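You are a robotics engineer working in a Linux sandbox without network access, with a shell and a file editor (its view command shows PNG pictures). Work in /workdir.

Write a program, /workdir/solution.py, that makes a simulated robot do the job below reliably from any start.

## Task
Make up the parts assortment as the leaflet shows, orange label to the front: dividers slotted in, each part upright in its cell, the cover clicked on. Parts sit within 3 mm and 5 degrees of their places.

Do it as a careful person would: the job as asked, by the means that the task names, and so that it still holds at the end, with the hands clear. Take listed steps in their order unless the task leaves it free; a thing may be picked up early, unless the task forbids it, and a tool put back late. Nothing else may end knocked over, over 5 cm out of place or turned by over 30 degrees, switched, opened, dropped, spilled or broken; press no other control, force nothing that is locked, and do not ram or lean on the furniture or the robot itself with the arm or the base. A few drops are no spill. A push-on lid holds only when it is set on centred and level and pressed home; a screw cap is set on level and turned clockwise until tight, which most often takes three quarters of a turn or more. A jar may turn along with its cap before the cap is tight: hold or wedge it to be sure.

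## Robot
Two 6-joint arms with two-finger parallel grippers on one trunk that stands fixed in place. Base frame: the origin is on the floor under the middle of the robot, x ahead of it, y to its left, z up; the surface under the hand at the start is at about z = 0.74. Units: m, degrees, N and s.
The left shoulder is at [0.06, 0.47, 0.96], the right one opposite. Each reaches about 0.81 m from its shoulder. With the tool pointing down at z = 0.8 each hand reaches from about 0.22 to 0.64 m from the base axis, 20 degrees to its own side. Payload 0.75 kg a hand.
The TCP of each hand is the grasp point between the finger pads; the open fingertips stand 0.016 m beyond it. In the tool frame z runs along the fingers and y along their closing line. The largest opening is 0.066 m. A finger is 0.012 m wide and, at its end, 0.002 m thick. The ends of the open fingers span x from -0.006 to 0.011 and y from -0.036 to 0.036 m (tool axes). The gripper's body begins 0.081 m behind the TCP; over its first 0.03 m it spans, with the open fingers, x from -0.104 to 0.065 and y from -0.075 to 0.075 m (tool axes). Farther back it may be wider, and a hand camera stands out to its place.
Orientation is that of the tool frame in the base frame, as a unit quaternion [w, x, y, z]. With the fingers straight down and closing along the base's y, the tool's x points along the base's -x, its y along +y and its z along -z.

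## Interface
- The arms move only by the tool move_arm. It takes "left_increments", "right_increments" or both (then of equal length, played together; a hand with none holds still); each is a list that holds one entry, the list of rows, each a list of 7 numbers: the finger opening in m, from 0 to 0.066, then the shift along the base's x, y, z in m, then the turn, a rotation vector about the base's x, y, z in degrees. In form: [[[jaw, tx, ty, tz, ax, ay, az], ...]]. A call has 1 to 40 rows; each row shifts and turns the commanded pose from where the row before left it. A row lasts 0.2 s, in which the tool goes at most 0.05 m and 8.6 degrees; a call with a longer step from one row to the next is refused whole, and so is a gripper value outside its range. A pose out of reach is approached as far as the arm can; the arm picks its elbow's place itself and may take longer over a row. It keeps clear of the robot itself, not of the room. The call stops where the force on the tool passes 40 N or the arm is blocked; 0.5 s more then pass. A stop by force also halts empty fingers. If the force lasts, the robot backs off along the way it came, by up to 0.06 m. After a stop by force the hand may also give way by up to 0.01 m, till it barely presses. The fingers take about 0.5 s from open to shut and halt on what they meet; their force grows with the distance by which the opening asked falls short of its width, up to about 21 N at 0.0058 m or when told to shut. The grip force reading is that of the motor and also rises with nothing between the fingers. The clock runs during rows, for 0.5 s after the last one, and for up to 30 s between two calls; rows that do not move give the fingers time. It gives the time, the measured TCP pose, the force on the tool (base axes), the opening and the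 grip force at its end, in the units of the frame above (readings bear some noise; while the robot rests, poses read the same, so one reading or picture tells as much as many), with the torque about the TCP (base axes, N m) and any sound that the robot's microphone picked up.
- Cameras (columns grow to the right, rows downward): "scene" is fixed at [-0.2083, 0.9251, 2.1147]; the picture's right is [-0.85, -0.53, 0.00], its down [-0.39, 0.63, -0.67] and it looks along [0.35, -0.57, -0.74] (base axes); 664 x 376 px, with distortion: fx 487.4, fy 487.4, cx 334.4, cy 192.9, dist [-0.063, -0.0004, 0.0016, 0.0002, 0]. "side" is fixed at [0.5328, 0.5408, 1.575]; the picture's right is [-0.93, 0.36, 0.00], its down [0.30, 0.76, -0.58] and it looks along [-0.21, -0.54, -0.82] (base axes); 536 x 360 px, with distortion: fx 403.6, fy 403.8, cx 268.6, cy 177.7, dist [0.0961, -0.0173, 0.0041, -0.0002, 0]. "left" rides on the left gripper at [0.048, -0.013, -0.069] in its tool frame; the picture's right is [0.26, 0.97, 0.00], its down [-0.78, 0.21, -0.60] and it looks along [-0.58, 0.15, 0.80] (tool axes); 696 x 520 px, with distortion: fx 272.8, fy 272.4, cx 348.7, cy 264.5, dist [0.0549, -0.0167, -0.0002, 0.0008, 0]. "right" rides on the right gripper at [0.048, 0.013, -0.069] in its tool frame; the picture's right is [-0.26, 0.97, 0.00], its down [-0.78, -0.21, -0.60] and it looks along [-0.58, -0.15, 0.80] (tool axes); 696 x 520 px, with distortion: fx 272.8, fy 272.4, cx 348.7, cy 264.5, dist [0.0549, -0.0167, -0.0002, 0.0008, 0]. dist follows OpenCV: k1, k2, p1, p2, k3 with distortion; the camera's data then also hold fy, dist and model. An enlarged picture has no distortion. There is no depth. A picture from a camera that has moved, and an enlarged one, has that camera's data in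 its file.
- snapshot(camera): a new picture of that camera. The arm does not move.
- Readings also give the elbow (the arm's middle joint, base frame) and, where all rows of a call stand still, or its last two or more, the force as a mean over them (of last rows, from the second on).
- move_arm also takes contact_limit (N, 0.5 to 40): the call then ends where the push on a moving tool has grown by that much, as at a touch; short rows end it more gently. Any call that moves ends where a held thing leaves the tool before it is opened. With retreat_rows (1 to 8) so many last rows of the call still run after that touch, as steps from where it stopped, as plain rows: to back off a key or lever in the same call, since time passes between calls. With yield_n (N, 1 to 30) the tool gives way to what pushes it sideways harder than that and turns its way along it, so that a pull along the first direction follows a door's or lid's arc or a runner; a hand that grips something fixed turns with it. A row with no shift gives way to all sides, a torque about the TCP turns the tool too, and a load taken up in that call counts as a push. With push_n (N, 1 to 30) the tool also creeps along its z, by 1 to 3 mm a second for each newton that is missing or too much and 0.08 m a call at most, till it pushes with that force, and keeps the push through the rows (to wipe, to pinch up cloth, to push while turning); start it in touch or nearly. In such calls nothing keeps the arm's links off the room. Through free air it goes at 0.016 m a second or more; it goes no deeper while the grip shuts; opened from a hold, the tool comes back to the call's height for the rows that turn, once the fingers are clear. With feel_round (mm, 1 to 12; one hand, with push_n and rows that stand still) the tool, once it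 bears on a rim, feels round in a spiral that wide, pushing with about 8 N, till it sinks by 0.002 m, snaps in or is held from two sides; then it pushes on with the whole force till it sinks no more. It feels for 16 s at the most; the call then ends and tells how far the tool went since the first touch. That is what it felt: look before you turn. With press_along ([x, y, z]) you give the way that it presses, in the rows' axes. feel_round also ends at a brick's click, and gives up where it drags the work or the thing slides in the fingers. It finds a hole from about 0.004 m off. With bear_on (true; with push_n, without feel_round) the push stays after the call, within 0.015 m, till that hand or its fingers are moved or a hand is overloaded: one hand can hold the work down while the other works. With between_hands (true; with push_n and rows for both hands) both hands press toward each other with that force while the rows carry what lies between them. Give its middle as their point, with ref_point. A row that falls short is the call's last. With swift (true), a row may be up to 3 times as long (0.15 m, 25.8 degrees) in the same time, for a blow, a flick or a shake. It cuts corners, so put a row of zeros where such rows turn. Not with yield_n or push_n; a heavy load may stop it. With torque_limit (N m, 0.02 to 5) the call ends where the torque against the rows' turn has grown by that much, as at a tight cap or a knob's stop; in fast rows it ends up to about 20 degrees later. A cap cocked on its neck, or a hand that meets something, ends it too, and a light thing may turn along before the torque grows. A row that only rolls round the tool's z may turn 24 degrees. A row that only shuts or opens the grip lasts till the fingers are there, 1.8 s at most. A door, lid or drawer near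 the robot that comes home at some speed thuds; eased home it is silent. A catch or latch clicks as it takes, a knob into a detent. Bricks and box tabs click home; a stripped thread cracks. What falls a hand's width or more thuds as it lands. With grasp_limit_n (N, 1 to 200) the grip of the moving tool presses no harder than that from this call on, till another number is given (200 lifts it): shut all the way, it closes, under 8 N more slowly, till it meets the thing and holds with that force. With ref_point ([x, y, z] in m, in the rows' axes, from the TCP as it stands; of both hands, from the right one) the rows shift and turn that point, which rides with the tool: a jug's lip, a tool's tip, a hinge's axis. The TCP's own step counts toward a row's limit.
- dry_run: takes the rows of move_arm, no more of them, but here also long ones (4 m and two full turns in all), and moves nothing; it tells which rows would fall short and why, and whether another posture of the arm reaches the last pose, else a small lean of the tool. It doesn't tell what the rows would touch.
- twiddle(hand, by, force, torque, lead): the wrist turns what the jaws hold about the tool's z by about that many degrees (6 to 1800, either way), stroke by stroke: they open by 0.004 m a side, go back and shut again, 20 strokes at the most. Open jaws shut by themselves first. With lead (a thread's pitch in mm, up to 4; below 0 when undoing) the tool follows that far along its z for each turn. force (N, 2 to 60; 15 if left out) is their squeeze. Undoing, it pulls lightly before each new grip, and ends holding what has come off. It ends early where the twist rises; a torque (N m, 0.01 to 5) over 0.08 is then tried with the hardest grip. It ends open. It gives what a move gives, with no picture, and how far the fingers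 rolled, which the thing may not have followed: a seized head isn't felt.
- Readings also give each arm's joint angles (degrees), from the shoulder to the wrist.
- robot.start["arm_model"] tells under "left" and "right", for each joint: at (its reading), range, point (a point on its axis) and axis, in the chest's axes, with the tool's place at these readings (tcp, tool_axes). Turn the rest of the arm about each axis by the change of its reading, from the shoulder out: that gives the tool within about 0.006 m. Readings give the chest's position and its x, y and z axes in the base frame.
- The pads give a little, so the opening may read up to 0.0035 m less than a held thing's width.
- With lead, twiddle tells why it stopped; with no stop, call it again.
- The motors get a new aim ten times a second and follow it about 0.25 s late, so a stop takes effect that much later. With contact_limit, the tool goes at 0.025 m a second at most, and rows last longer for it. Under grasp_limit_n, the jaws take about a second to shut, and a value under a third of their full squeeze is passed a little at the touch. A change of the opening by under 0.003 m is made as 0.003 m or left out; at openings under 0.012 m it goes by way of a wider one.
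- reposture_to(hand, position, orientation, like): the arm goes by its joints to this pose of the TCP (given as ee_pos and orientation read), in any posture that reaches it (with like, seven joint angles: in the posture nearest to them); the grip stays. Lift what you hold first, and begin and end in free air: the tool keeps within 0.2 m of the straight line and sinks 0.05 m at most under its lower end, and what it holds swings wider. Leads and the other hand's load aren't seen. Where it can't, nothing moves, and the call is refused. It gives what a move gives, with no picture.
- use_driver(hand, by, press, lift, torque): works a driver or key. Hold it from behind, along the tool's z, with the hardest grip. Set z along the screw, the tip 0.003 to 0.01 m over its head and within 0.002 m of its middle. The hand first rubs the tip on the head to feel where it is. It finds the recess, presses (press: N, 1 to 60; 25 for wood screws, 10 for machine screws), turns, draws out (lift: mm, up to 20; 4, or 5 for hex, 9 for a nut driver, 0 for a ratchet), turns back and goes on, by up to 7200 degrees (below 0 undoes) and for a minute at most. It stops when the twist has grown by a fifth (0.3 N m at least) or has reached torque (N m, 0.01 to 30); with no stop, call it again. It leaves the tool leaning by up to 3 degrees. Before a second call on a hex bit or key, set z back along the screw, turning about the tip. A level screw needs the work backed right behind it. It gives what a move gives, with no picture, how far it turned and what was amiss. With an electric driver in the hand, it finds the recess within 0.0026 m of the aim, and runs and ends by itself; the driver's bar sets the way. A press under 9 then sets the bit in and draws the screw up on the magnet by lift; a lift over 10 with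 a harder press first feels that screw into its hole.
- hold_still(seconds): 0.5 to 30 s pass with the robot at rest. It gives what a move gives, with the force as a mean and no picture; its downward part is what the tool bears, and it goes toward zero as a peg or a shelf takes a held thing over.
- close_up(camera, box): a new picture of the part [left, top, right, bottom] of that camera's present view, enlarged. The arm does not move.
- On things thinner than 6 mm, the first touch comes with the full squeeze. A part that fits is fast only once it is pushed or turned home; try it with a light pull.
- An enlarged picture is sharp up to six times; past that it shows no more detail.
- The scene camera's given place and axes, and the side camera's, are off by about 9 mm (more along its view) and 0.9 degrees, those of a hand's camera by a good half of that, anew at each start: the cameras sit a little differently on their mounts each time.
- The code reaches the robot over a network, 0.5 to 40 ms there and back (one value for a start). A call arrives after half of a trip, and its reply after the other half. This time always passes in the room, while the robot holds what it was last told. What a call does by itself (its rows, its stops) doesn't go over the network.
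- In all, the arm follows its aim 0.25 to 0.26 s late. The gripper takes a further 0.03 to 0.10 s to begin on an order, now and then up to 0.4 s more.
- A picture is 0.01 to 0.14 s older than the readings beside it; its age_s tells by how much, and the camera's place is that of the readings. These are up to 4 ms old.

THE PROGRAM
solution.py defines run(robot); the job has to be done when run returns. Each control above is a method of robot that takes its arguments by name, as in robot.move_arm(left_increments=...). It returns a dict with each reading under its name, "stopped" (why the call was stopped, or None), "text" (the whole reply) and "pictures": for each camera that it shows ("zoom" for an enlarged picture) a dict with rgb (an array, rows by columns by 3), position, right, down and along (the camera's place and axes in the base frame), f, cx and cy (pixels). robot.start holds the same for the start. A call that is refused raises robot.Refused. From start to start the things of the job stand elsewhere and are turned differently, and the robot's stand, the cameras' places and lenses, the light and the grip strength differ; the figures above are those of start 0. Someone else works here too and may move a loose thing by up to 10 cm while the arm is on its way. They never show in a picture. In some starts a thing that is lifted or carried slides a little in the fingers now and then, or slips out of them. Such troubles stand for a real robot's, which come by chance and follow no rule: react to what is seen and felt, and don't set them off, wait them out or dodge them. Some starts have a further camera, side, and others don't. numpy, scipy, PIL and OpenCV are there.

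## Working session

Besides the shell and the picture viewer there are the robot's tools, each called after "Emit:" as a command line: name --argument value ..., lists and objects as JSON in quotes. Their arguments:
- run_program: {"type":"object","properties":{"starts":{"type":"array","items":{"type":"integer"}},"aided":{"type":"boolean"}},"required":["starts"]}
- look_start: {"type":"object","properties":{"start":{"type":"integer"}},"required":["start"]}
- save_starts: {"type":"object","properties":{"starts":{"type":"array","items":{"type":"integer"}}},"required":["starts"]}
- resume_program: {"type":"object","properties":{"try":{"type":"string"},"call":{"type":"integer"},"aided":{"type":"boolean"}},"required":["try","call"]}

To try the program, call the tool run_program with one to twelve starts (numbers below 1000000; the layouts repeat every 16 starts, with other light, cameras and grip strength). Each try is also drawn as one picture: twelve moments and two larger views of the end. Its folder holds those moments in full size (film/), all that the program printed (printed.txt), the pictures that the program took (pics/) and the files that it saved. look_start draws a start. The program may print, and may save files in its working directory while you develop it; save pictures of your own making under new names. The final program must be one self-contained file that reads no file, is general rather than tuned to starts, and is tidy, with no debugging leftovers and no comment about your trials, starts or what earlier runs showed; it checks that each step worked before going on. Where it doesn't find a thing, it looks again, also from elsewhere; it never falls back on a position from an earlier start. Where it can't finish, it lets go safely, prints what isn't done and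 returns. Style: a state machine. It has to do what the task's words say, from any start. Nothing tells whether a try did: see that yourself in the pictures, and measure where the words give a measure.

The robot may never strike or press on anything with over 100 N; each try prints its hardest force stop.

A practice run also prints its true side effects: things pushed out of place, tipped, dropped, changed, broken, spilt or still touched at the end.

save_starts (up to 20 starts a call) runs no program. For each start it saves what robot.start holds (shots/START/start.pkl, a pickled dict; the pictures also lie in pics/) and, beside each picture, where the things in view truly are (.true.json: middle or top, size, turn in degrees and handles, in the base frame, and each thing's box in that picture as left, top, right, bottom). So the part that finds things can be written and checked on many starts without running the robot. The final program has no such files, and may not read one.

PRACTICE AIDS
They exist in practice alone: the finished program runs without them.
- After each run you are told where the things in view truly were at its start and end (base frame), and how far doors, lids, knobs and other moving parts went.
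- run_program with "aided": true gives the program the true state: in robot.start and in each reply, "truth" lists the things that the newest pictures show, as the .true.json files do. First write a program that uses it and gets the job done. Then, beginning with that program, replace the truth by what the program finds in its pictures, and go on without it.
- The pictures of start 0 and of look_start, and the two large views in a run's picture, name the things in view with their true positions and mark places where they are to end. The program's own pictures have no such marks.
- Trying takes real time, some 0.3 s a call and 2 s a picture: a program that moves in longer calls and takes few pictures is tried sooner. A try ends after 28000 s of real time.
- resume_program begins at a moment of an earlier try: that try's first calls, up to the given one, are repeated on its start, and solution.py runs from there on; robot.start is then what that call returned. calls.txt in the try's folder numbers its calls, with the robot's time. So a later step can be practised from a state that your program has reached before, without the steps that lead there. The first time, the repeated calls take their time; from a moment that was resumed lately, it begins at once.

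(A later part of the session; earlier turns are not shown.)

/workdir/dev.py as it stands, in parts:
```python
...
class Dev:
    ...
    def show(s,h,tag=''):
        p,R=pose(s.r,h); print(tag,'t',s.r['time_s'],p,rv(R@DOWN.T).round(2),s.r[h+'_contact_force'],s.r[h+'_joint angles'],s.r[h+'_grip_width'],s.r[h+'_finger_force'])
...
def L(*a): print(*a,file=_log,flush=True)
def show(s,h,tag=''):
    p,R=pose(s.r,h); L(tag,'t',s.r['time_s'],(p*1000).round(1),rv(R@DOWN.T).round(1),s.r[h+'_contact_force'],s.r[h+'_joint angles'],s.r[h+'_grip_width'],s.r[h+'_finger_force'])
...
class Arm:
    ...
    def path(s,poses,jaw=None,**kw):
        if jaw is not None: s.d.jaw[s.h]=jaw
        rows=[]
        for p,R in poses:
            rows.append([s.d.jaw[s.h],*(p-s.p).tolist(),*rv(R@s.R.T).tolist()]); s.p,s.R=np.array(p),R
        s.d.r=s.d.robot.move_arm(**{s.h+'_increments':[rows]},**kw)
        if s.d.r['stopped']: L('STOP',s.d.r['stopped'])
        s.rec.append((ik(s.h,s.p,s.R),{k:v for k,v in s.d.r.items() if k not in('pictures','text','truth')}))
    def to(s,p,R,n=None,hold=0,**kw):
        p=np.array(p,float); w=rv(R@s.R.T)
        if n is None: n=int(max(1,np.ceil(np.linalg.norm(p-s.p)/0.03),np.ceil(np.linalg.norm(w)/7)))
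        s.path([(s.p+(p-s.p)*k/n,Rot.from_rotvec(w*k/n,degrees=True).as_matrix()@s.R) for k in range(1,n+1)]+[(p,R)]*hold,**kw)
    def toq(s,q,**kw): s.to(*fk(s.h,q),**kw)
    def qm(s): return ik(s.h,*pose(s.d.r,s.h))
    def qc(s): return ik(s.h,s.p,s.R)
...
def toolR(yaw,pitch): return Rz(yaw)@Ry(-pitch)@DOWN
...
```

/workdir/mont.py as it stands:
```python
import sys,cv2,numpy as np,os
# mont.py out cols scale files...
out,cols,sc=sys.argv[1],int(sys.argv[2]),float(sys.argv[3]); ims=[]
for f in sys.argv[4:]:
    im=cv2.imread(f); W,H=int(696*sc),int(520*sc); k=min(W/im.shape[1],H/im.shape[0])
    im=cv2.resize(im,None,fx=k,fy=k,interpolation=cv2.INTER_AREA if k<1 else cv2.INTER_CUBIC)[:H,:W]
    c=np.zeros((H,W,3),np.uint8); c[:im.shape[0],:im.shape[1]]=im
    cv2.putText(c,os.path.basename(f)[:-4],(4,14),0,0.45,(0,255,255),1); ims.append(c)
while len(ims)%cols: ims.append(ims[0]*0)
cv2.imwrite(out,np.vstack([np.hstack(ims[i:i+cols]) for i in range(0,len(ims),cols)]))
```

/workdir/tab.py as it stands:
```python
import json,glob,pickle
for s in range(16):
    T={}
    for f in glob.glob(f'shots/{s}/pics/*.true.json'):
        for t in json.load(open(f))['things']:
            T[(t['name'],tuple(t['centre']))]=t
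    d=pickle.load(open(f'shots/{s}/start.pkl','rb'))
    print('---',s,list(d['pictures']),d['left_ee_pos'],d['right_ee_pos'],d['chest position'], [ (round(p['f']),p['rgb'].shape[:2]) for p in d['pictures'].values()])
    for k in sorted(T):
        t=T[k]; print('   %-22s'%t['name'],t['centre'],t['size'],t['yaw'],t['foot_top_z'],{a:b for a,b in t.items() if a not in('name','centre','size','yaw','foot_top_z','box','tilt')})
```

View /workdir/start0/pics/000_side.png

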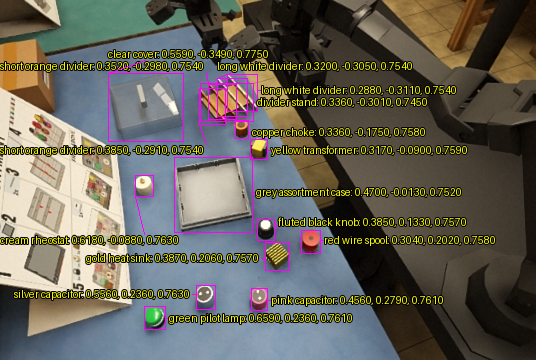

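```bash
cd /workdir; python3 tab.py; ls my runs runs/007_start10 runs/011_start10; ls shots/0 shots/0/pics; cat shots/0/pics/*scene.true.json | head -c 2500
```

```text
--- 0 ['scene', 'right', 'left', 'side'] [0.2861, 0.046, 1.065] [0.3813, -0.2235, 0.9902] [-0.0, 0.0002, 0.9599] [(487, (376, 664)), (273, (520, 696)), (273, (520, 696)), (404, (360, 536))]
   clear cover            [0.559, -0.349, 0.775] [0.175, 0.163, 0.071] -92.0 [0.74, 0.811] {}
   copper choke           [0.336, -0.175, 0.758] [0.035, 0.035, 0.036] -39.0 [0.74, 0.776] {}
   cream rheostat         [0.618, -0.088, 0.763] [0.038, 0.038, 0.046] -10.0 [0.74, 0.786] {}
   divider stand          [0.336, -0.301, 0.745] [0.09, 0.124, 0.011] -78.0 [0.74, 0.751] {}
   fluted black knob      [0.385, 0.133, 0.757] [0.04, 0.04, 0.034] 127.0 [0.74, 0.774] {}
   gold heat sink         [0.387, 0.206, 0.757] [0.036, 0.036, 0.035] 107.0 [0.74, 0.775] {}
   green pilot lamp       [0.659, 0.236, 0.761] [0.034, 0.034, 0.043] -3.0 [0.74, 0.783] {}
   grey assortment case   [0.47, -0.013, 0.752] [0.177, 0.165, 0.024] -99.0 [0.74, 0.764] {}
   long white divider     [0.288, -0.311, 0.754] [0.161, 0.003, 0.02] -78.0 [0.744, 0.764] {}
   long white divider     [0.32, -0.305, 0.754] [0.161, 0.003, 0.02] -78.0 [0.744, 0.764] {}
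   pink capacitor         [0.456, 0.279, 0.761] [0.033, 0.033, 0.042] 85.0 [0.74, 0.782] {}
   red wire spool         [0.304, 0.202, 0.758] [0.038, 0.038, 0.036] -180.0 [0.74, 0.776] {}
   short orange divider   [0.352, -0.298, 0.754] [0.149, 0.003, 0.02] -78.0 [0.744, 0.764] {}
   short orange divider   [0.385, -0.291, 0.754] [0.149, 0.003, 0.02] -78.0 [0.744, 0.764] {}
   silver capacitor       [0.556, 0.236, 0.763] [0.035, 0.035, 0.047] -10.0 [0.74, 0.787] {}
   yellow transformer     [0.317, -0.09, 0.759] [0.041, 0.036, 0.037] 137.0 [0.74, 0.777] {}
--- 1 ['scene', 'right', 'left', 'side'] [0.2767, 0.0863, 1.0745] [0.317, -0.1553, 1.0532] [0.0001, 0.0002, 0.9601] [(418, (376, 664)), (273, (520, 696)), (273, (520, 696)), (478, (360, 536))]
   clear cover            [0.556, -0.284, 0.775] [0.175, 0.163, 0.071] -95.0 [0.74, 0.811] {}
   copper choke           [0.629, -0.085, 0.758] [0.035, 0.035, 0.036] -46.0 [0.74, 0.776] {}
   cream rheostat         [0.561, 0.226, 0.763] [0.038, 0.038, 0.046] 34.0 [0.74, 0.786] {}
   divider stand          [0.344, -0.276, 0.745] [0.09, 0.124, 0.011] -81.0 [0.74, 0.751] {}
   fluted black knob      [0.416, 0.089, 0.757] [0.04, 0.04, 0.034] 96.0 [0.74, 0.774] {}
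   gold heat sink         [0.477, 0.287, 0.757] [0.036, 0.036, 0.035] 28.0 [0.74, 0.775] {}
   green pilot lamp       [0.367, 0.378, 0.761] [0.034, 0.034, 0.043] -42.0 [0.74, 0.783] {}
   grey assortment case   [0.467, -0.037, 0.752] [0.177, 0.165, 0.024] 1.0 [0.74, 0.764] {}
   long white divider     [0.296, -0.284, 0.754] [0.161, 0.003, 0.02] -81.0 [0.744, 0.764] {}
   long white divider     [0.328, -0.278, 0.754] [0.161, 0.003, 0.02] -81.0 [0.744, 0.764] {}
   pink capacitor         [0.306, -0.007, 0.761] [0.033, 0.033, 0.042] 106.0 [0.74, 0.782] {}
   red wire spool         [0.605, 0.111, 0.758] [0.038, 0.038, 0.036] -112.0 [0.74, 0.776] {}
   short orange divider   [0.361, -0.273, 0.754] [0.149, 0.003, 0.02] -81.0 [0.744, 0.764] {}
   short orange divider   [0.393, -0.268, 0.754] [0.149, 0.003, 0.02] -81.0 [0.744, 0.764] {}
   silver capacitor       [0.348, 0.255, 0.763] [0.035, 0.035, 0.047] 11.0 [0.74, 0.787] {}
   yellow transformer     [0.327, -0.106, 0.759] [0.041, 0.036, 0.037] 63.0 [0.74, 0.777] {}
--- 2 ['scene', 'right', 'left', 'side'] [0.3342, 0.1153, 1.0263] [0.3303, -0.125, 1.0552] [0.0, 0.0001, 0.96] [(464, (376, 664)), (273, (520, 696)), (273, (520, 696)), (478, (360, 536))]
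   clear cover            [0.489, -0.305, 0.775] [0.175, 0.163, 0.071] -85.0 [0.74, 0.811] {}
   copper choke           [0.457, 0.147, 0.758] [0.035, 0.035, 0.036] -130.0 [0.74, 0.776] {}
   cream rheostat         [0.256, 0.297, 0.763] [0.038, 0.038, 0.046] -168.0 [0.74, 0.786] {}
   divider stand          [0.318, -0.298, 0.745] [0.09, 0.124, 0.011] -95.0 [0.74, 0.751] {}
   fluted black knob      [0.642, 0.346, 0.757] [0.04, 0.04, 0.034] 173.0 [0.74, 0.774] {}
   gold heat sink         [0.359, 0.156, 0.757] [0.036, 0.036, 0.035] -141.0 [0.74, 0.775] {}
   green pilot lamp       [0.625, 0.244, 0.761] [0.034, 0.034, 0.043] -10.0 [0.74, 0.783] {}
   grey assortment case   [0.361, -0.029, 0.752] [0.177, 0.165, 0.024] 115.0 [0.74, 0.764] {}
   long white divider     [0.269, -0.294, 0.754] [0.161, 0.003, 0.02] -95.0 [0.744, 0.764] {}
   long white divider     [0.302, -0.297, 0.754] [0.161, 0.003, 0.02] -95.0 [0.744, 0.764] {}
   pink capacitor         [0.503, 0.229, 0.761] [0.033, 0.033, 0.042] 27.0 [0.74, 0.782] {}
   red wire spool         [0.572, -0.032, 0.758] [0.038, 0.038, 0.036] 74.0 [0.74, 0.776] {}
   short orange divider   [0.335, -0.299, 0.754] [0.149, 0.003, 0.02] -95.0 [0.744, 0.764] {}
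   short orange divider   [0.367, -0.302, 0.754] [0.149, 0.003, 0.02] -95.0 [0.744, 0.764] {}
   silver capacitor       [0.48, 0.301, 0.763] [0.035, 0.035, 0.047] 156.0 [0.74, 0.787] {}
   yellow transformer     [0.267, 0.154, 0.759] [0.041, 0.036, 0.037] -143.0 [0.74, 0.777] {}
--- 3 ['scene', 'right', 'left', 'side'] [0.3363, 0.1094, 0.9999] [0.3339, -0.1131, 1.0214] [-0.0, -0.0001, 0.96] [(446, (376, 664)), (273, (520, 696)), (273, (520, 696)), (478, (360, 536))]
   clear cover            [0.531, -0.252, 0.775] [0.175, 0.163, 0.071] -96.0 [0.74, 0.811] {}
   copper choke           [0.513, 0.205, 0.758] [0.035, 0.035, 0.036] 143.0 [0.74, 0.776] {}
   cream rheostat         [0.349, 0.131, 0.763] [0.038, 0.038, 0.046] -31.0 [0.74, 0.786] {}
   divider stand          [0.338, -0.264, 0.745] [0.09, 0.124, 0.011] -76.0 [0.74, 0.751] {}
   fluted black knob      [0.588, 0.101, 0.757] [0.04, 0.04, 0.034] -110.0 [0.74, 0.774] {}
   gold heat sink         [0.243, 0.169, 0.757] [0.036, 0.036, 0.035] -65.0 [0.74, 0.775] {}
   green pilot lamp       [0.328, 0.25, 0.761] [0.034, 0.034, 0.043] 145.0 [0.74, 0.783] {}
   grey assortment case   [0.421, -0.034, 0.752] [0.177, 0.165, 0.024] -95.0 [0.74, 0.764] {}
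   long white divider     [0.29, -0.276, 0.754] [0.161, 0.003, 0.02] -76.0 [0.744, 0.764] {}
   long white divider     [0.322, -0.268, 0.754] [0.161, 0.003, 0.02] -76.0 [0.744, 0.764] {}
   pink capacitor         [0.596, 0.298, 0.761] [0.033, 0.033, 0.042] 21.0 [0.74, 0.782] {}
   red wire spool         [0.578, -0.032, 0.758] [0.038, 0.038, 0.036] -172.0 [0.74, 0.776] {}
   short orange divider   [0.354, -0.26, 0.754] [0.149, 0.003, 0.02] -76.0 [0.744, 0.764] {}
   short orange divider   [0.386, -0.252, 0.754] [0.149, 0.003, 0.02] -76.0 [0.744, 0.764] {}
   silver capacitor       [0.381, 0.392, 0.763] [0.035, 0.035, 0.047] 3.0 [0.74, 0.787] {}
   yellow transformer     [0.488, 0.132, 0.759] [0.041, 0.036, 0.037] 91.0 [0.74, 0.777] {}
--- 4 ['scene', 'right', 'left', 'side'] [0.3303, 0.1259, 0.9844] [0.3487, -0.2309, 1.0586] [-0.0, 0.0002, 0.9601] [(487, (376, 664)), (273, (520, 696)), (273, (520, 696)), (412, (360, 536))]
   clear cover            [0.546, -0.336, 0.775] [0.175, 0.163, 0.071] -90.0 [0.74, 0.811] {}
   copper choke           [0.305, -0.145, 0.758] [0.035, 0.035, 0.036] 133.0 [0.74, 0.776] {}
   cream rheostat         [0.492, 0.297, 0.763] [0.038, 0.038, 0.046] 97.0 [0.74, 0.786] {}
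   divider stand          [0.376, -0.295, 0.745] [0.09, 0.124, 0.011] -105.0 [0.74, 0.751] {}
   fluted black knob      [0.374, 0.135, 0.757] [0.04, 0.04, 0.034] -171.0 [0.74, 0.774] {}
   gold heat sink         [0.378, 0.272, 0.757] [0.036, 0.036, 0.035] -98.0 [0.74, 0.775] {}
   green pilot lamp       [0.376, 0.381, 0.761] [0.034, 0.034, 0.043] 96.0 [0.74, 0.783] {}
   grey assortment case   [0.561, -0.028, 0.752] [0.177, 0.165, 0.024] -95.0 [0.74, 0.764] {}
   long white divider     [0.329, -0.282, 0.754] [0.161, 0.003, 0.02] -105.0 [0.744, 0.764] {}
   long white divider     [0.361, -0.291, 0.754] [0.161, 0.003, 0.02] -105.0 [0.744, 0.764] {}
   pink capacitor         [0.517, 0.128, 0.761] [0.033, 0.033, 0.042] -72.0 [0.74, 0.782] {}
   red wire spool         [0.423, -0.055, 0.758] [0.038, 0.038, 0.036] -176.0 [0.74, 0.776] {}
   short orange divider   [0.392, -0.3, 0.754] [0.149, 0.003, 0.02] -105.0 [0.744, 0.764] {}
   short orange divider   [0.424, -0.308, 0.754] [0.149, 0.003, 0.02] -105.0 [0.744, 0.764] {}
   silver capacitor       [0.341, 0.046, 0.763] [0.035, 0.035, 0.047] 165.0 [0.74, 0.787] {}
   yellow transformer     [0.455, 0.188, 0.759] [0.041, 0.036, 0.037] 171.0 [0.74, 0.777] {}
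--- 5 ['scene', 'right', 'left', 'side'] [0.4364, 0.4115, 0.9767] [0.2837, -0.0487, 1.0708] [0.0, -0.0, 0.9599] [(487, (376, 664)), (273, (520, 696)), (273, (520, 696)), (337, (360, 536))]
   clear cover            [0.552, -0.26, 0.775] [0.175, 0.163, 0.071] -107.0 [0.74, 0.811] {}
   copper choke           [0.326, 0.366, 0.758] [0.035, 0.035, 0.036] 58.0 [0.74, 0.776] {}
   cream rheostat         [0.716, 0.27, 0.763] [0.038, 0.038, 0.046] 128.0 [0.74, 0.786] {}
   divider stand          [0.333, -0.174, 0.745] [0.09, 0.124, 0.011] -97.0 [0.74, 0.751] {}
   fluted black knob      [0.624, 0.168, 0.757] [0.04, 0.04, 0.034] 150.0 [0.74, 0.774] {}
   gold heat sink         [0.61, 0.379, 0.757] [0.036, 0.036, 0.035] 67.0 [0.74, 0.775] {}
   green pilot lamp       [0.387, 0.429, 0.761] [0.034, 0.034, 0.043] 176.0 [0.74, 0.783] {}
   grey assortment case   [0.508, 0.025, 0.752] [0.177, 0.165, 0.024] -95.0 [0.74, 0.764] {}
   long white divider     [0.284, -0.168, 0.754] [0.161, 0.003, 0.02] -97.0 [0.744, 0.764] {}
   long white divider     [0.317, -0.172, 0.754] [0.161, 0.003, 0.02] -97.0 [0.744, 0.764] {}
   pink capacitor         [0.375, 0.071, 0.761] [0.033, 0.033, 0.042] 74.0 [0.74, 0.782] {}
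   red wire spool         [0.295, 0.284, 0.758] [0.038, 0.038, 0.036] -126.0 [0.74, 0.776] {}
   short orange divider   [0.35, -0.176, 0.754] [0.149, 0.003, 0.02] -97.0 [0.744, 0.764] {}
   short orange divider   [0.382, -0.18, 0.754] [0.149, 0.003, 0.02] -97.0 [0.744, 0.764] {}
   silver capacitor       [0.319, 0.053, 0.763] [0.035, 0.035, 0.047] -175.0 [0.74, 0.787] {}
   yellow transformer     [0.334, 0.166, 0.759] [0.041, 0.036, 0.037] 21.0 [0.74, 0.777] {}
--- 6 ['scene', 'right', 'left', 'side'] [0.3421, 0.0894, 1.021] [0.381, -0.2523, 1.0694] [0.0, 0.0001, 0.96] [(406, (376, 664)), (273, (520, 696)), (273, (520, 696)), (333, (360, 536))]
   clear cover            [0.547, -0.358, 0.775] [0.175, 0.163, 0.071] -92.0 [0.74, 0.811] {}
   copper choke           [0.491, 0.304, 0.758] [0.035, 0.035, 0.036] 120.0 [0.74, 0.776] {}
   cream rheostat         [0.3, 0.033, 0.763] [0.038, 0.038, 0.046] 134.0 [0.74, 0.786] {}
   divider stand          [0.365, -0.365, 0.745] [0.09, 0.124, 0.011] -83.0 [0.74, 0.751] {}
   fluted black knob      [0.57, 0.153, 0.757] [0.04, 0.04, 0.034] 97.0 [0.74, 0.774] {}
   gold heat sink         [0.727, 0.202, 0.757] [0.036, 0.036, 0.035] 114.0 [0.74, 0.775] {}
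   green pilot lamp       [0.31, 0.255, 0.761] [0.034, 0.034, 0.043] -24.0 [0.74, 0.783] {}
   grey assortment case   [0.403, -0.131, 0.752] [0.177, 0.165, 0.024] 62.0 [0.74, 0.764] {}
   long white divider     [0.316, -0.371, 0.754] [0.161, 0.003, 0.02] -83.0 [0.744, 0.764] {}
   long white divider     [0.348, -0.367, 0.754] [0.161, 0.003, 0.02] -83.0 [0.744, 0.764] {}
   pink capacitor         [0.328, 0.184, 0.761] [0.033, 0.033, 0.042] -167.0 [0.74, 0.782] {}
   red wire spool         [0.592, -0.189, 0.758] [0.038, 0.038, 0.036] -115.0 [0.74, 0.776] {}
   short orange divider   [0.381, -0.362, 0.754] [0.149, 0.003, 0.02] -83.0 [0.744, 0.764] {}
   short orange divider   [0.414, -0.358, 0.754] [0.149, 0.003, 0.02] -83.0 [0.744, 0.764] {}
   silver capacitor       [0.564, 0.003, 0.763] [0.035, 0.035, 0.047] 92.0 [0.74, 0.787] {}
   yellow transformer     [0.569, -0.079, 0.759] [0.041, 0.036, 0.037] -98.0 [0.74, 0.777] {}
--- 7 ['scene', 'right', 'left', 'side'] [0.4035, 0.2605, 1.0396] [0.3427, -0.0797, 1.0263] [0.0, -0.0, 0.9601] [(487, (376, 664)), (273, (520, 696)), (273, (520, 696)), (314, (360, 536))]
   clear cover            [0.639, -0.249, 0.775] [0.175, 0.163, 0.071] -156.0 [0.74, 0.811] {}
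   copper choke           [0.393, -0.084, 0.758] [0.035, 0.035, 0.036] -32.0 [0.74, 0.776] {}
   cream rheostat         [0.386, 0.236, 0.763] [0.038, 0.038, 0.046] 43.0 [0.74, 0.786] {}
   divider stand          [0.44, -0.22, 0.745] [0.09, 0.124, 0.011] -86.0 [0.74, 0.751] {}
   fluted black knob      [0.648, 0.393, 0.757] [0.04, 0.04, 0.034] -162.0 [0.74, 0.774] {}
   gold heat sink         [0.399, 0.364, 0.757] [0.036, 0.036, 0.035] 89.0 [0.74, 0.775] {}
   green pilot lamp       [0.505, 0.286, 0.761] [0.034, 0.034, 0.043] 154.0 [0.74, 0.783] {}
   grey assortment case   [0.545, 0.047, 0.752] [0.177, 0.165, 0.024] -90.0 [0.74, 0.764] {}
   long white divider     [0.391, -0.224, 0.754] [0.161, 0.003, 0.02] -86.0 [0.744, 0.764] {}
   long white divider     [0.423, -0.222, 0.754] [0.161, 0.003, 0.02] -86.0 [0.744, 0.764] {}
   pink capacitor         [0.348, 0.077, 0.761] [0.033, 0.033, 0.042] -39.0 [0.74, 0.782] {}
   red wire spool         [0.533, 0.354, 0.758] [0.038, 0.038, 0.036] 142.0 [0.74, 0.776] {}
   short orange divider   [0.456, -0.219, 0.754] [0.149, 0.003, 0.02] -86.0 [0.744, 0.764] {}
   short orange divider   [0.489, -0.217, 0.754] [0.149, 0.003, 0.02] -86.0 [0.744, 0.764] {}
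   silver capacitor       [0.745, 0.364, 0.763] [0.035, 0.035, 0.047] -167.0 [0.74, 0.787] {}
   yellow transformer     [0.568, 0.195, 0.759] [0.041, 0.036, 0.037] 143.0 [0.74, 0.777] {}
--- 8 ['scene', 'right', 'left', 'side'] [0.309, 0.1736, 1.0668] [0.3341, -0.1114, 0.9891] [0.0, -0.0, 0.9599] [(419, (376, 664)), (273, (520, 696)), (273, (520, 696)), (478, (360, 536))]
   clear cover            [0.542, -0.229, 0.775] [0.175, 0.163, 0.071] -84.0 [0.74, 0.811] {}
   copper choke           [0.601, 0.156, 0.758] [0.035, 0.035, 0.036] 102.0 [0.74, 0.776] {}
   cream rheostat         [0.605, 0.344, 0.763] [0.038, 0.038, 0.046] 144.0 [0.74, 0.786] {}
   divider stand          [0.354, -0.222, 0.745] [0.09, 0.124, 0.011] -60.0 [0.74, 0.751] {}
   fluted black knob      [0.571, -0.012, 0.757] [0.04, 0.04, 0.034] 88.0 [0.74, 0.774] {}
   gold heat sink         [0.398, 0.299, 0.757] [0.036, 0.036, 0.035] -146.0 [0.74, 0.775] {}
   green pilot lamp       [0.328, 0.466, 0.761] [0.034, 0.034, 0.043] 52.0 [0.74, 0.783] {}
   grey assortment case   [0.408, 0.044, 0.752] [0.177, 0.165, 0.024] -164.0 [0.74, 0.764] {}
   long white divider     [0.311, -0.247, 0.754] [0.161, 0.003, 0.02] -60.0 [0.744, 0.764] {}
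   long white divider     [0.339, -0.23, 0.754] [0.161, 0.003, 0.02] -60.0 [0.744, 0.764] {}
   pink capacitor         [0.567, 0.238, 0.761] [0.033, 0.033, 0.042] 104.0 [0.74, 0.782] {}
   red wire spool         [0.562, 0.084, 0.758] [0.038, 0.038, 0.036] -51.0 [0.74, 0.776] {}
   short orange divider   [0.368, -0.214, 0.754] [0.149, 0.003, 0.02] -60.0 [0.744, 0.764] {}
   short orange divider   [0.397, -0.198, 0.754] [0.149, 0.003, 0.02] -60.0 [0.744, 0.764] {}
   silver capacitor       [0.522, 0.373, 0.763] [0.035, 0.035, 0.047] -165.0 [0.74, 0.787] {}
< truncated lines 153-184 >
....02] -73.0 [0.744, 0.764] {}
   short orange divider   [0.415, -0.32, 0.754] [0.149, 0.003, 0.02] -73.0 [0.744, 0.764] {}
   silver capacitor       [0.486, 0.128, 0.763] [0.035, 0.035, 0.047] -64.0 [0.74, 0.787] {}
   yellow transformer     [0.567, 0.036, 0.759] [0.041, 0.036, 0.037] -22.0 [0.74, 0.777] {}
--- 11 ['scene', 'right', 'left', 'side'] [0.3631, 0.2913, 0.9933] [0.2745, -0.0895, 1.0568] [-0.0001, 0.0, 0.96] [(363, (376, 664)), (273, (520, 696)), (273, (520, 696)), (478, (360, 536))]
   clear cover            [0.588, -0.25, 0.775] [0.175, 0.163, 0.071] -75.0 [0.74, 0.811] {}
   copper choke           [0.479, 0.197, 0.758] [0.035, 0.035, 0.036] -99.0 [0.74, 0.776] {}
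   cream rheostat         [0.616, 0.141, 0.763] [0.038, 0.038, 0.046] 43.0 [0.74, 0.786] {}
   divider stand          [0.376, -0.214, 0.745] [0.09, 0.124, 0.011] -61.0 [0.74, 0.751] {}
   fluted black knob      [0.612, -0.013, 0.757] [0.04, 0.04, 0.034] 83.0 [0.74, 0.774] {}
   gold heat sink         [0.455, 0.4, 0.757] [0.036, 0.036, 0.035] 19.0 [0.74, 0.775] {}
   green pilot lamp       [0.614, 0.305, 0.761] [0.034, 0.034, 0.043] -47.0 [0.74, 0.783] {}
   grey assortment case   [0.475, 0.03, 0.752] [0.177, 0.165, 0.024] -90.0 [0.74, 0.764] {}
   long white divider     [0.333, -0.237, 0.754] [0.161, 0.003, 0.02] -61.0 [0.744, 0.764] {}
   long white divider     [0.362, -0.221, 0.754] [0.161, 0.003, 0.02] -61.0 [0.744, 0.764] {}
   pink capacitor         [0.326, 0.004, 0.761] [0.033, 0.033, 0.042] 74.0 [0.74, 0.782] {}
   red wire spool         [0.44, 0.316, 0.758] [0.038, 0.038, 0.036] -60.0 [0.74, 0.776] {}
   short orange divider   [0.391, -0.206, 0.754] [0.149, 0.003, 0.02] -61.0 [0.744, 0.764] {}
   short orange divider   [0.42, -0.19, 0.754] [0.149, 0.003, 0.02] -61.0 [0.744, 0.764] {}
   silver capacitor       [0.341, 0.21, 0.763] [0.035, 0.035, 0.047] -71.0 [0.74, 0.787] {}
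   yellow transformer     [0.384, 0.488, 0.759] [0.041, 0.036, 0.037] -16.0 [0.74, 0.777] {}
--- 12 ['scene', 'right', 'left', 'side'] [0.4519, 0.2578, 0.9741] [0.2694, -0.1052, 1.0653] [0.0001, -0.0, 0.96] [(453, (376, 664)), (273, (520, 696)), (273, (520, 696)), (478, (360, 536))]
   clear cover            [0.576, -0.308, 0.775] [0.175, 0.163, 0.071] -88.0 [0.74, 0.811] {}
   copper choke           [0.301, 0.329, 0.758] [0.035, 0.035, 0.036] -123.0 [0.74, 0.776] {}
   cream rheostat         [0.656, 0.325, 0.763] [0.038, 0.038, 0.046] 134.0 [0.74, 0.786] {}
   divider stand          [0.345, -0.316, 0.745] [0.09, 0.124, 0.011] -102.0 [0.74, 0.751] {}
   fluted black knob      [0.431, 0.283, 0.757] [0.04, 0.04, 0.034] 55.0 [0.74, 0.774] {}
   gold heat sink         [0.612, 0.221, 0.757] [0.036, 0.036, 0.035] -96.0 [0.74, 0.775] {}
   green pilot lamp       [0.425, 0.159, 0.761] [0.034, 0.034, 0.043] 154.0 [0.74, 0.783] {}
   grey assortment case   [0.5, -0.097, 0.752] [0.177, 0.165, 0.024] -169.0 [0.74, 0.764] {}
   long white divider     [0.297, -0.305, 0.754] [0.161, 0.003, 0.02] -102.0 [0.744, 0.764] {}
   long white divider     [0.329, -0.312, 0.754] [0.161, 0.003, 0.02] -102.0 [0.744, 0.764] {}
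   pink capacitor         [0.505, 0.152, 0.761] [0.033, 0.033, 0.042] -124.0 [0.74, 0.782] {}
   red wire spool         [0.55, 0.05, 0.758] [0.038, 0.038, 0.036] -56.0 [0.74, 0.776] {}
   short orange divider   [0.362, -0.319, 0.754] [0.149, 0.003, 0.02] -102.0 [0.744, 0.764] {}
   short orange divider   [0.394, -0.326, 0.754] [0.149, 0.003, 0.02] -102.0 [0.744, 0.764] {}
   silver capacitor       [0.433, 0.092, 0.763] [0.035, 0.035, 0.047] -116.0 [0.74, 0.787] {}
   yellow transformer     [0.337, 0.018, 0.759] [0.041, 0.036, 0.037] -128.0 [0.74, 0.777] {}
--- 13 ['scene', 'right', 'left', 'side'] [0.3506, 0.2274, 1.0338] [0.3332, -0.1152, 0.9984] [0.0002, -0.0002, 0.96] [(475, (376, 664)), (273, (520, 696)), (273, (520, 696)), (415, (360, 536))]
   clear cover            [0.543, -0.35, 0.775] [0.175, 0.163, 0.071] -1.0 [0.74, 0.811] {}
   copper choke           [0.351, 0.265, 0.758] [0.035, 0.035, 0.036] -80.0 [0.74, 0.776] {}
   cream rheostat         [0.503, 0.294, 0.763] [0.038, 0.038, 0.046] -52.0 [0.74, 0.786] {}
   divider stand          [0.357, -0.286, 0.745] [0.09, 0.124, 0.011] -102.0 [0.74, 0.751] {}
   fluted black knob      [0.612, 0.125, 0.757] [0.04, 0.04, 0.034] 161.0 [0.74, 0.774] {}
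   gold heat sink         [0.421, 0.108, 0.757] [0.036, 0.036, 0.035] 122.0 [0.74, 0.775] {}
   green pilot lamp       [0.403, 0.201, 0.761] [0.034, 0.034, 0.043] 46.0 [0.74, 0.783] {}
   grey assortment case   [0.43, -0.055, 0.752] [0.177, 0.165, 0.024] -136.0 [0.74, 0.764] {}
   long white divider     [0.309, -0.276, 0.754] [0.161, 0.003, 0.02] -102.0 [0.744, 0.764] {}
   long white divider     [0.341, -0.283, 0.754] [0.161, 0.003, 0.02] -102.0 [0.744, 0.764] {}
   pink capacitor         [0.543, 0.219, 0.761] [0.033, 0.033, 0.042] 164.0 [0.74, 0.782] {}
   red wire spool         [0.533, 0.118, 0.758] [0.038, 0.038, 0.036] 69.0 [0.74, 0.776] {}
   short orange divider   [0.373, -0.289, 0.754] [0.149, 0.003, 0.02] -102.0 [0.744, 0.764] {}
   short orange divider   [0.406, -0.296, 0.754] [0.149, 0.003, 0.02] -102.0 [0.744, 0.764] {}
   silver capacitor       [0.401, 0.336, 0.763] [0.035, 0.035, 0.047] 60.0 [0.74, 0.787] {}
   yellow transformer     [0.614, 0.0, 0.759] [0.041, 0.036, 0.037] -157.0 [0.74, 0.777] {}
--- 14 ['scene', 'right', 'left', 'side'] [0.3606, 0.2577, 1.032] [0.3425, -0.0806, 0.9777] [0.0001, -0.0, 0.9601] [(344, (376, 664)), (273, (520, 696)), (273, (520, 696)), (478, (360, 536))]
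   clear cover            [0.575, -0.218, 0.775] [0.175, 0.163, 0.071] -88.0 [0.74, 0.811] {}
   copper choke           [0.392, -0.078, 0.758] [0.035, 0.035, 0.036] 140.0 [0.74, 0.776] {}
   cream rheostat         [0.674, 0.317, 0.763] [0.038, 0.038, 0.046] 168.0 [0.74, 0.786] {}
   divider stand          [0.373, -0.199, 0.745] [0.09, 0.124, 0.011] -95.0 [0.74, 0.751] {}
   fluted black knob      [0.536, 0.225, 0.757] [0.04, 0.04, 0.034] 25.0 [0.74, 0.774] {}
   gold heat sink         [0.404, 0.3, 0.757] [0.036, 0.036, 0.035] -28.0 [0.74, 0.775] {}
   green pilot lamp       [0.62, -0.072, 0.761] [0.034, 0.034, 0.043] 111.0 [0.74, 0.783] {}
   grey assortment case   [0.471, 0.081, 0.752] [0.177, 0.165, 0.024] 180.0 [0.74, 0.764] {}
   long white divider     [0.324, -0.195, 0.754] [0.161, 0.003, 0.02] -95.0 [0.744, 0.764] {}
   long white divider     [0.356, -0.198, 0.754] [0.161, 0.003, 0.02] -95.0 [0.744, 0.764] {}
   pink capacitor         [0.52, 0.413, 0.761] [0.033, 0.033, 0.042] -106.0 [0.74, 0.782] {}
   red wire spool         [0.298, 0.261, 0.758] [0.038, 0.038, 0.036] 14.0 [0.74, 0.776] {}
   short orange divider   [0.389, -0.201, 0.754] [0.149, 0.003, 0.02] -95.0 [0.744, 0.764] {}
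   short orange divider   [0.422, -0.204, 0.754] [0.149, 0.003, 0.02] -95.0 [0.744, 0.764] {}
   silver capacitor       [0.64, 0.194, 0.763] [0.035, 0.035, 0.047] -82.0 [0.74, 0.787] {}
   yellow transformer     [0.524, -0.069, 0.759] [0.041, 0.036, 0.037] 20.0 [0.74, 0.777] {}
--- 15 ['scene', 'right', 'left', 'side'] [0.3624, 0.667, 0.9597] [0.3023, -0.183, 1.0742] [-0.0, 0.0002, 0.9601] [(362, (376, 664)), (273, (520, 696)), (273, (520, 696)), (307, (360, 536))]
   clear cover            [0.581, -0.384, 0.775] [0.175, 0.163, 0.071] -81.0 [0.74, 0.811] {}
   copper choke           [0.634, -0.133, 0.758] [0.035, 0.035, 0.036] 102.0 [0.74, 0.776] {}
   cream rheostat         [0.528, 0.008, 0.763] [0.038, 0.038, 0.046] -113.0 [0.74, 0.786] {}
   divider stand          [0.38, -0.407, 0.745] [0.09, 0.124, 0.011] -76.0 [0.74, 0.751] {}
   fluted black knob      [0.309, 0.034, 0.757] [0.04, 0.04, 0.034] 18.0 [0.74, 0.774] {}
   gold heat sink         [0.389, 0.124, 0.757] [0.036, 0.036, 0.035] 83.0 [0.74, 0.775] {}
   green pilot lamp       [0.699, 0.172, 0.761] [0.034, 0.034, 0.043] -13.0 [0.74, 0.783] {}
   grey assortment case   [0.448, -0.135, 0.752] [0.177, 0.165, 0.024] -170.0 [0.74, 0.764] {}
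   long white divider     [0.332, -0.419, 0.754] [0.161, 0.003, 0.02] -76.0 [0.744, 0.764] {}
   long white divider     [0.364, -0.411, 0.754] [0.161, 0.003, 0.02] -76.0 [0.744, 0.764] {}
   pink capacitor         [0.586, 0.095, 0.761] [0.033, 0.033, 0.042] -21.0 [0.74, 0.782] {}
   red wire spool         [0.625, 0.268, 0.758] [0.038, 0.038, 0.036] 103.0 [0.74, 0.776] {}
   short orange divider   [0.396, -0.403, 0.754] [0.149, 0.003, 0.02] -76.0 [0.744, 0.764] {}
   short orange divider   [0.428, -0.395, 0.754] [0.149, 0.003, 0.02] -76.0 [0.744, 0.764] {}
   silver capacitor       [0.513, 0.249, 0.763] [0.035, 0.035, 0.047] -102.0 [0.74, 0.787] {}
   yellow transformer     [0.632, 0.034, 0.759] [0.041, 0.036, 0.037] 82.0 [0.74, 0.777] {}
my:
m1.png
m2.png
scenes0.png
scenes1.png

runs:
002_start1
003_start0
004_start0
005_start0
006_start0
007_start10
008_start6
009_start6
010_start6
011_start10

runs/007_start10:
c1.pkl
c1.png
c1_z0.pkl
c1_z0.png
c1_z1.pkl
c1_z1.png
c1_z2.pkl
c1_z2.png
c1_z3.pkl
c1_z3.png
c2.pkl
c2.png
c2_z0.pkl
c2_z0.png
c2_z1.pkl
c2_z1.png
c2_z2.pkl
c2_z2.png
c2_z3.pkl
c2_z3.png
c3.pkl
c3.png
c3_z0.pkl
c3_z0.png
c3_z1.pkl
c3_z1.png
c3_z2.pkl
c3_z2.png
calls.txt
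film
film.png
g1.pkl
g1.png
g1_z0.pkl
g1_z0.png
g2.pkl
g2.png
g2_z0.pkl
g2_z0.png
leaf.pkl
leaf.png
log.txt
pics
printed.txt
s1.pkl
s1.png
s1_z0.pkl
s1_z0.png
s1_z1.pkl
s1_z1.png
s1_z2.pkl
s1_z2.png
s2.pkl
s2.png
s2_z0.pkl
s2_z0.png
s2_z1.pkl
s2_z1.png
s2_z2.pkl
s2_z2.png
s2_z3.pkl
s2_z3.png
s3.pkl
s3.png
s3_z0.pkl
s3_z0.png
s3_z1.pkl
s3_z1.png
solution.py
v1.pkl
v1.png
v1_z0.pkl
v1_z0.png
v1_z1.pkl
v1_z1.png
v2.pkl
v2.png
v2_z0.pkl
v2_z0.png
v2_z1.pkl
v2_z1.png

runs/011_start10:
calls.txt
copper_choke_0.pkl
copper_choke_0.png
copper_choke_0w.pkl
copper_choke_0w.png
copper_choke_1.pkl
copper_choke_1.png
copper_choke_1w.pkl
copper_choke_1w.png
copper_choke_2.pkl
copper_choke_2.png
copper_choke_2w.pkl
copper_choke_2w.png
cream_rheostat_0.pkl
cream_rheostat_0.png
cream_rheostat_0w.pkl
cream_rheostat_0w.png
cream_rheostat_1.pkl
cream_rheostat_1.png
cream_rheostat_1w.pkl
cream_rheostat_1w.png
cream_rheostat_2.pkl
cream_rheostat_2.png
cream_rheostat_2w.pkl
cream_rheostat_2w.png
film
film.png
fluted_black_knob_0.pkl
fluted_black_knob_0.png
fluted_black_knob_0w.pkl
fluted_black_knob_0w.png
fluted_black_knob_1.pkl
fluted_black_knob_1.png
fluted_black_knob_1w.pkl
fluted_black_knob_1w.png
fluted_black_knob_2.pkl
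fluted_black_knob_2.png
fluted_black_knob_2w.pkl
fluted_black_knob_2w.png
gold_heat_sink_0.pkl
gold_heat_sink_0.png
gold_heat_sink_0w.pkl
gold_heat_sink_0w.png
gold_heat_sink_1.pkl
gold_heat_sink_1.png
gold_heat_sink_1w.pkl
gold_heat_sink_1w.png
gold_heat_sink_2.pkl
gold_heat_sink_2.png
gold_heat_sink_2w.pkl
gold_heat_sink_2w.png
green_pilot_lamp_0.pkl
green_pilot_lamp_0.png
green_pilot_lamp_0w.pkl
green_pilot_lamp_0w.png
green_pilot_lamp_1.pkl
green_pilot_lamp_1.png
green_pilot_lamp_1w.pkl
green_pilot_lamp_1w.png
green_pilot_lamp_2.pkl
green_pilot_lamp_2.png
green_pilot_lamp_2w.pkl
green_pilot_lamp_2w.png
leaf.pkl
leaf.png
leaf0.pkl
leaf0.png
leaf1.pkl
leaf1.png
leaf2.pkl
leaf2.png
leaf3.pkl
leaf3.png
log.txt
pics
pink_capacitor_0.pkl
pink_capacitor_0.png
pink_capacitor_0w.pkl
pink_capacitor_0w.png
pink_capacitor_1.pkl
pink_capacitor_1.png
pink_capacitor_1w.pkl
pink_capacitor_1w.png
pink_capacitor_2.pkl
pink_capacitor_2.png
pink_capacitor_2w.pkl
pink_capacitor_2w.png
printed.txt
red_wire_spool_0.pkl
red_wire_spool_0.png
red_wire_spool_0w.pkl
red_wire_spool_0w.png
red_wire_spool_1.pkl
red_wire_spool_1.png
red_wire_spool_1w.pkl
red_wire_spool_1w.png
red_wire_spool_2.pkl
red_wire_spool_2.png
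red_wire_spool_2w.pkl
red_wire_spool_2w.png
silver_capacitor_0.pkl
silver_capacitor_0.png
silver_capacitor_0w.pkl
silver_capacitor_0w.png
silver_capacitor_1.pkl
silver_capacitor_1.png
silver_capacitor_1w.pkl
silver_capacitor_1w.png
silver_capacitor_2.pkl
silver_capacitor_2.png
silver_capacitor_2w.pkl
silver_capacitor_2w.png
solution.py
yellow_transformer_0.pkl
yellow_transformer_0.png
yellow_transformer_0w.pkl
yellow_transformer_0w.png
yellow_transformer_1.pkl
yellow_transformer_1.png
yellow_transformer_1w.pkl
yellow_transformer_1w.png
yellow_transformer_2.pkl
yellow_transformer_2.png
yellow_transformer_2w.pkl
yellow_transformer_2w.png
shots/0:
pics
start.pkl

shots/0/pics:
000_left.json
000_left.png
000_left.true.json
000_right.json
000_right.png
000_right.true.json
000_scene.json
000_scene.png
000_scene.true.json
000_side.json
000_side.png
000_side.true.json
{"time_s": 0.0, "things": [{"name": "grey assortment case", "centre": [0.47, -0.013, 0.752], "size": [0.177, 0.165, 0.024], "yaw": -99.0, "tilt": 0, "foot_top_z": [0.74, 0.764], "box": [279, 178, 338, 231]}, {"name": "long white divider", "centre": [0.288, -0.311, 0.754], "size": [0.161, 0.003, 0.02], "yaw": -78.0, "tilt": 0, "foot_top_z": [0.744, 0.764], "box": [387, 157, 399, 189]}, {"name": "long white divider", "centre": [0.32, -0.305, 0.754], "size": [0.161, 0.003, 0.02], "yaw": -78.0, "tilt": 0, "foot_top_z": [0.744, 0.764], "box": [379, 155, 392, 186]}, {"name": "short orange divider", "centre": [0.352, -0.298, 0.754], "size": [0.149, 0.003, 0.02], "yaw": -78.0, "tilt": 0, "foot_top_z": [0.744, 0.764], "box": [371, 154, 383, 183]}, {"name": "short orange divider", "centre": [0.385, -0.291, 0.754], "size": [0.149, 0.003, 0.02], "yaw": -78.0, "tilt": 0, "foot_top_z": [0.744, 0.764], "box": [363, 152, 376, 180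]}, {"name": "silver capacitor", "centre": [0.556, 0.236, 0.763], "size": [0.035, 0.035, 0.047], "yaw": -10.0, "tilt": 0, "foot_top_z": [0.74, 0.787], "box": [245, 231, 257, 246]}, {"name": "red wire spool", "centre": [0.304, 0.202, 0.758], "size": [0.038, 0.038, 0.036], "yaw": -180.0, "tilt": 0, "foot_top_z": [0.74, 0.776], "box": [312, 257, 323, 273]}, {"name": "yellow transformer", "centre": [0.317, -0.09, 0.759], "size": [0.041, 0.036, 0.037], "yaw": 137.0, "tilt": 0, "foot_top_z": [0.74, 0.777]}, {"name": "green pilot lamp", "centre": [0.659, 0.236, 0.761], "size": [0.034, 0.034, 0.043], "yaw": -3.0, "tilt": 0, "foot_top_z": [0.74, 0.783], "box": [223, 219, 234, 233]}, {"name": "copper choke", "centre": [0.336, -0.175, 0.758], "size": [0.035, 0.035, 0.036], "yaw": -39.0, "tilt": 0, "foot_top_z": [0.74, 0.776], "box": [361, 183, 370, 195]}, {"name": "pink capacitor", "centre": [0.456, 0.279, 0.761], "size": [0.033, 0.033, 0.042], "yaw": 85.0, "tilt": 0, "foot_top_z": [0.74, 0.782], "box": [262, 254, 273, 268]}, {"name": "gold heat sink", "centre": [0.387, 0.206, 0.757], "size": [0.036, 0.036, 0.035], "yaw": 107.0, "tilt": 0, "foot_top_z": [0.74, 0.775], "box": [290, 246, 304, 262]}, {"name": "cream rheostat", "centre": [0.618, -0.088, 0.763], "size": [0.038, 0.038, 0.046], "yaw": -10.0, "tilt": 0, "foot_top_z": [0.74, 0.786], "box": [286, 169, 296, 181]}, {"name": "fluted black knob", "centre": [0.385, 0.133, 0.757], "size": [0.04, 0.04, 0.034], "yaw": 127.0, "tilt": 0, "foot_top_z": [0.74, 0.774], "box": [304, 233, 315, 248]}, {"name": "clear
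```

```bash
cd /workdir; R=runs/007_start10; python3 mont.py my/m3.png 3 0.75 $R/c1.png $R/c2_z1.png $R/s1.png $R/s2_z1.png $R/v1_z0.png $R/g1.png
```

```text
(no output)
```

View /workdir/my/m3.png

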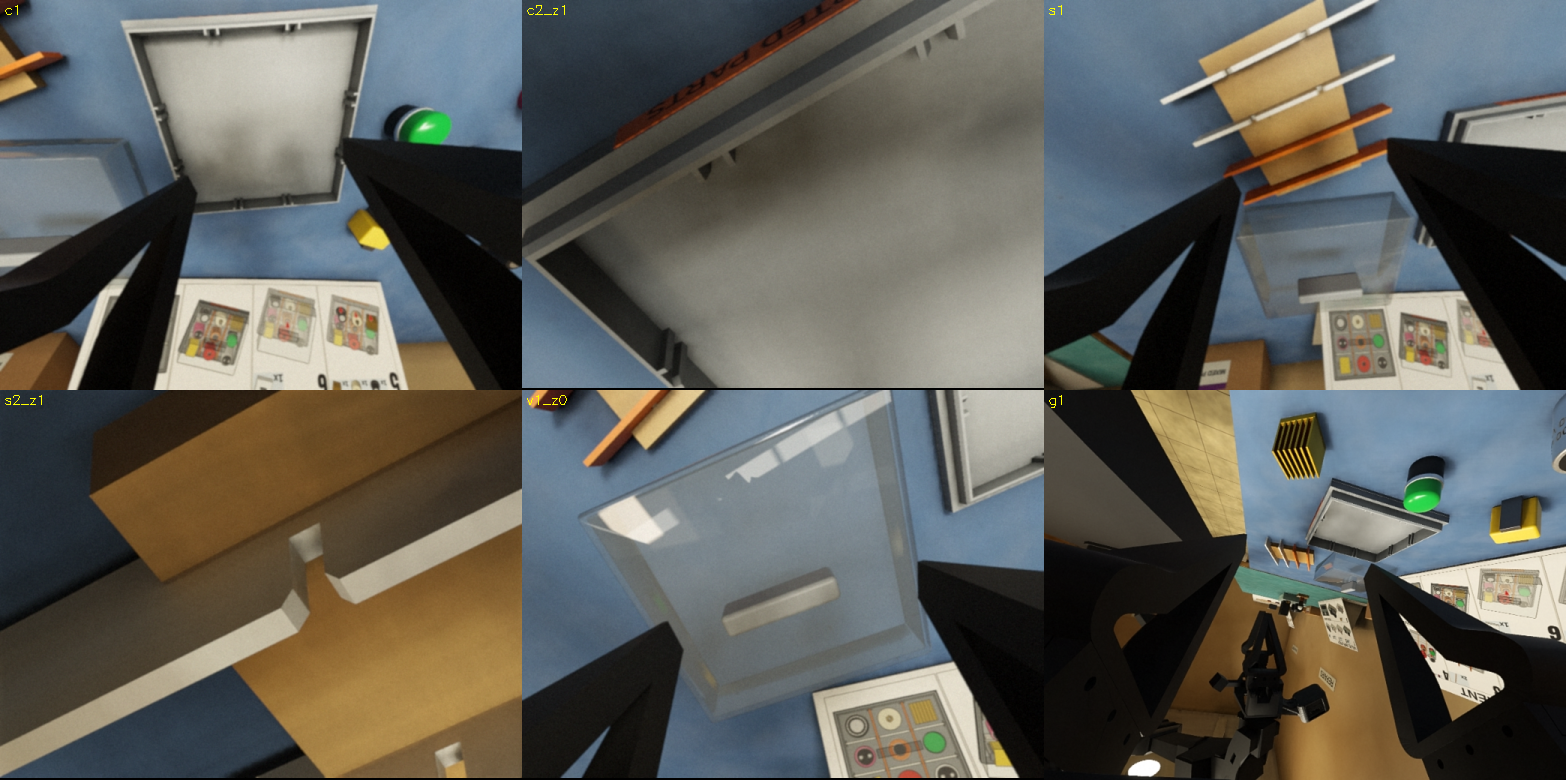

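View /workdir/runs/007_start10/leaf.png

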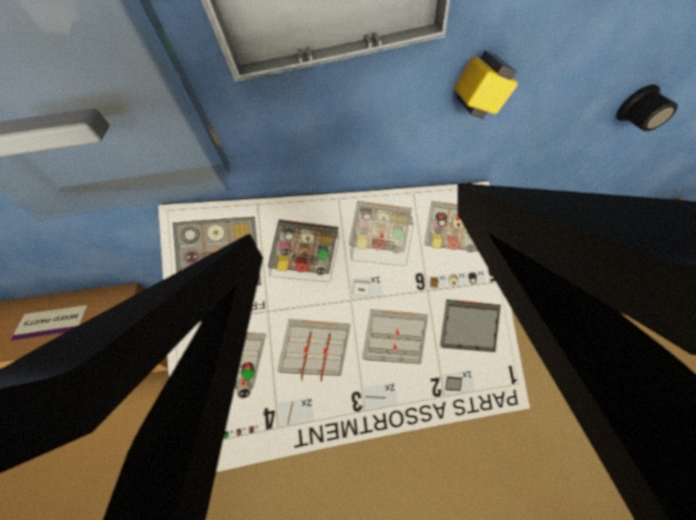

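```bash
cd /workdir; cat > solution.py <<'EOF'
import sys; sys.path.insert(0,'/workdir')
from dev import *
def run(robot):
    d=Dev(robot); A=Arm(d,'right'); B=Arm(d,'left')
    B.to([0.33,0.25,1.0],toolR(-20,0))
    A.to([0.40,-0.08,0.88],toolR(45,20)); A.show('arrive')
    L(d.r['text'])
    for k in range(5):
        A.to(A.p,A.R,n=1); L('zero',A.qm().round(3))
    for k in range(2):
        d.r=robot.hold_still(seconds=3); L('hold',A.qm().round(3))
    for j in range(6):
        for sg in (1,-1):
            q=A.qc(); q[j]+=sg*2.5; A.toq(q); q0=A.qm(); out=[]
            for k in range(10):
                q=A.qc(); q[j]+=sg*0.08; A.toq(q); out.append(A.qm()-q0)
            L('joint',j,sg,'lag',(A.qc()-A.qm()).round(2)); L('   own',np.array(out)[:,j].round(3)); L('   others',np.array(out)[-1].round(3))
    # what a far row says
    A.to([0.75,0.1,0.9],toolR(45,0)); L(d.r['text']); L(d.r['stopped']); A.show('far')
    A.to([0.40,-0.08,0.88],toolR(45,20)); A.show('back'); L(d.r['text'])
EOF
```

```text
(no output)
```

Emit:
run_program --starts '[3]'

```text
start 3: the program ran to its end; ended at 114 s after 143 calls; force stops 0; side effects: none; picture: runs/012_start3/film.png
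truly, at the start (base frame, m): grey assortment case middle [0.421, -0.034, 0.752], turned -95.0 degrees; long white divider middle [0.29, -0.276, 0.754], turned -76.0 degrees; long white divider middle [0.322, -0.268, 0.754], turned -76.0 degrees; short orange divider middle [0.354, -0.26, 0.754], turned -76.0 degrees; short orange divider middle [0.386, -0.252, 0.754], turned -76.0 degrees; silver capacitor middle [0.381, 0.392, 0.763], turned 3.0 degrees; red wire spool middle [0.578, -0.032, 0.758], turned -172.0 degrees; yellow transformer middle [0.488, 0.132, 0.759], turned 91.0 degrees; green pilot lamp middle [0.328, 0.25, 0.761], turned 145.0 degrees; copper choke middle [0.513, 0.205, 0.758], turned 143.0 degrees; pink capacitor middle [0.596, 0.298, 0.761], turned 21.0 degrees; gold heat sink middle [0.243, 0.169, 0.757], turned -65.0 degrees; cream rheostat middle [0.349, 0.131, 0.763], turned -31.0 degrees; fluted black knob middle [0.588, 0.101, 0.757], turned -110.0 degrees; clear cover middle [0.531, -0.252, 0.775], turned -96.0 degrees; divider stand middle [0.338, -0.264, 0.745], turned -76.0 degrees
truly, at the end (base frame, m): grey assortment case middle [0.421, -0.034, 0.752], turned -95.0 degrees; long white divider middle [0.29, -0.276, 0.754], turned -76.0 degrees; long white divider middle [0.322, -0.268, 0.754], turned -76.0 degrees; short orange divider middle [0.354, -0.26, 0.754], turned -76.0 degrees; short orange divider middle [0.386, -0.252, 0.754], turned -76.0 degrees; silver capacitor middle [0.381, 0.392, 0.763], turned 3.0 degrees; red wire spool middle [0.578, -0.032, 0.758], turned -172.0 degrees; yellow transformer middle [0.488, 0.132, 0.759], turned 91.0 degrees; green pilot lamp middle [0.328, 0.25, 0.761], turned 145.0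 degrees; copper choke middle [0.513, 0.205, 0.758], turned 143.0 degrees; pink capacitor middle [0.596, 0.298, 0.761], turned 21.0 degrees; gold heat sink middle [0.243, 0.169, 0.757], turned -65.0 degrees; cream rheostat middle [0.349, 0.131, 0.763], turned -31.0 degrees; fluted black knob middle [0.588, 0.101, 0.757], turned -110.0 degrees; clear cover middle [0.531, -0.252, 0.775], turned -96.0 degrees; divider stand middle [0.338, -0.264, 0.745], turned -76.0 degrees
```

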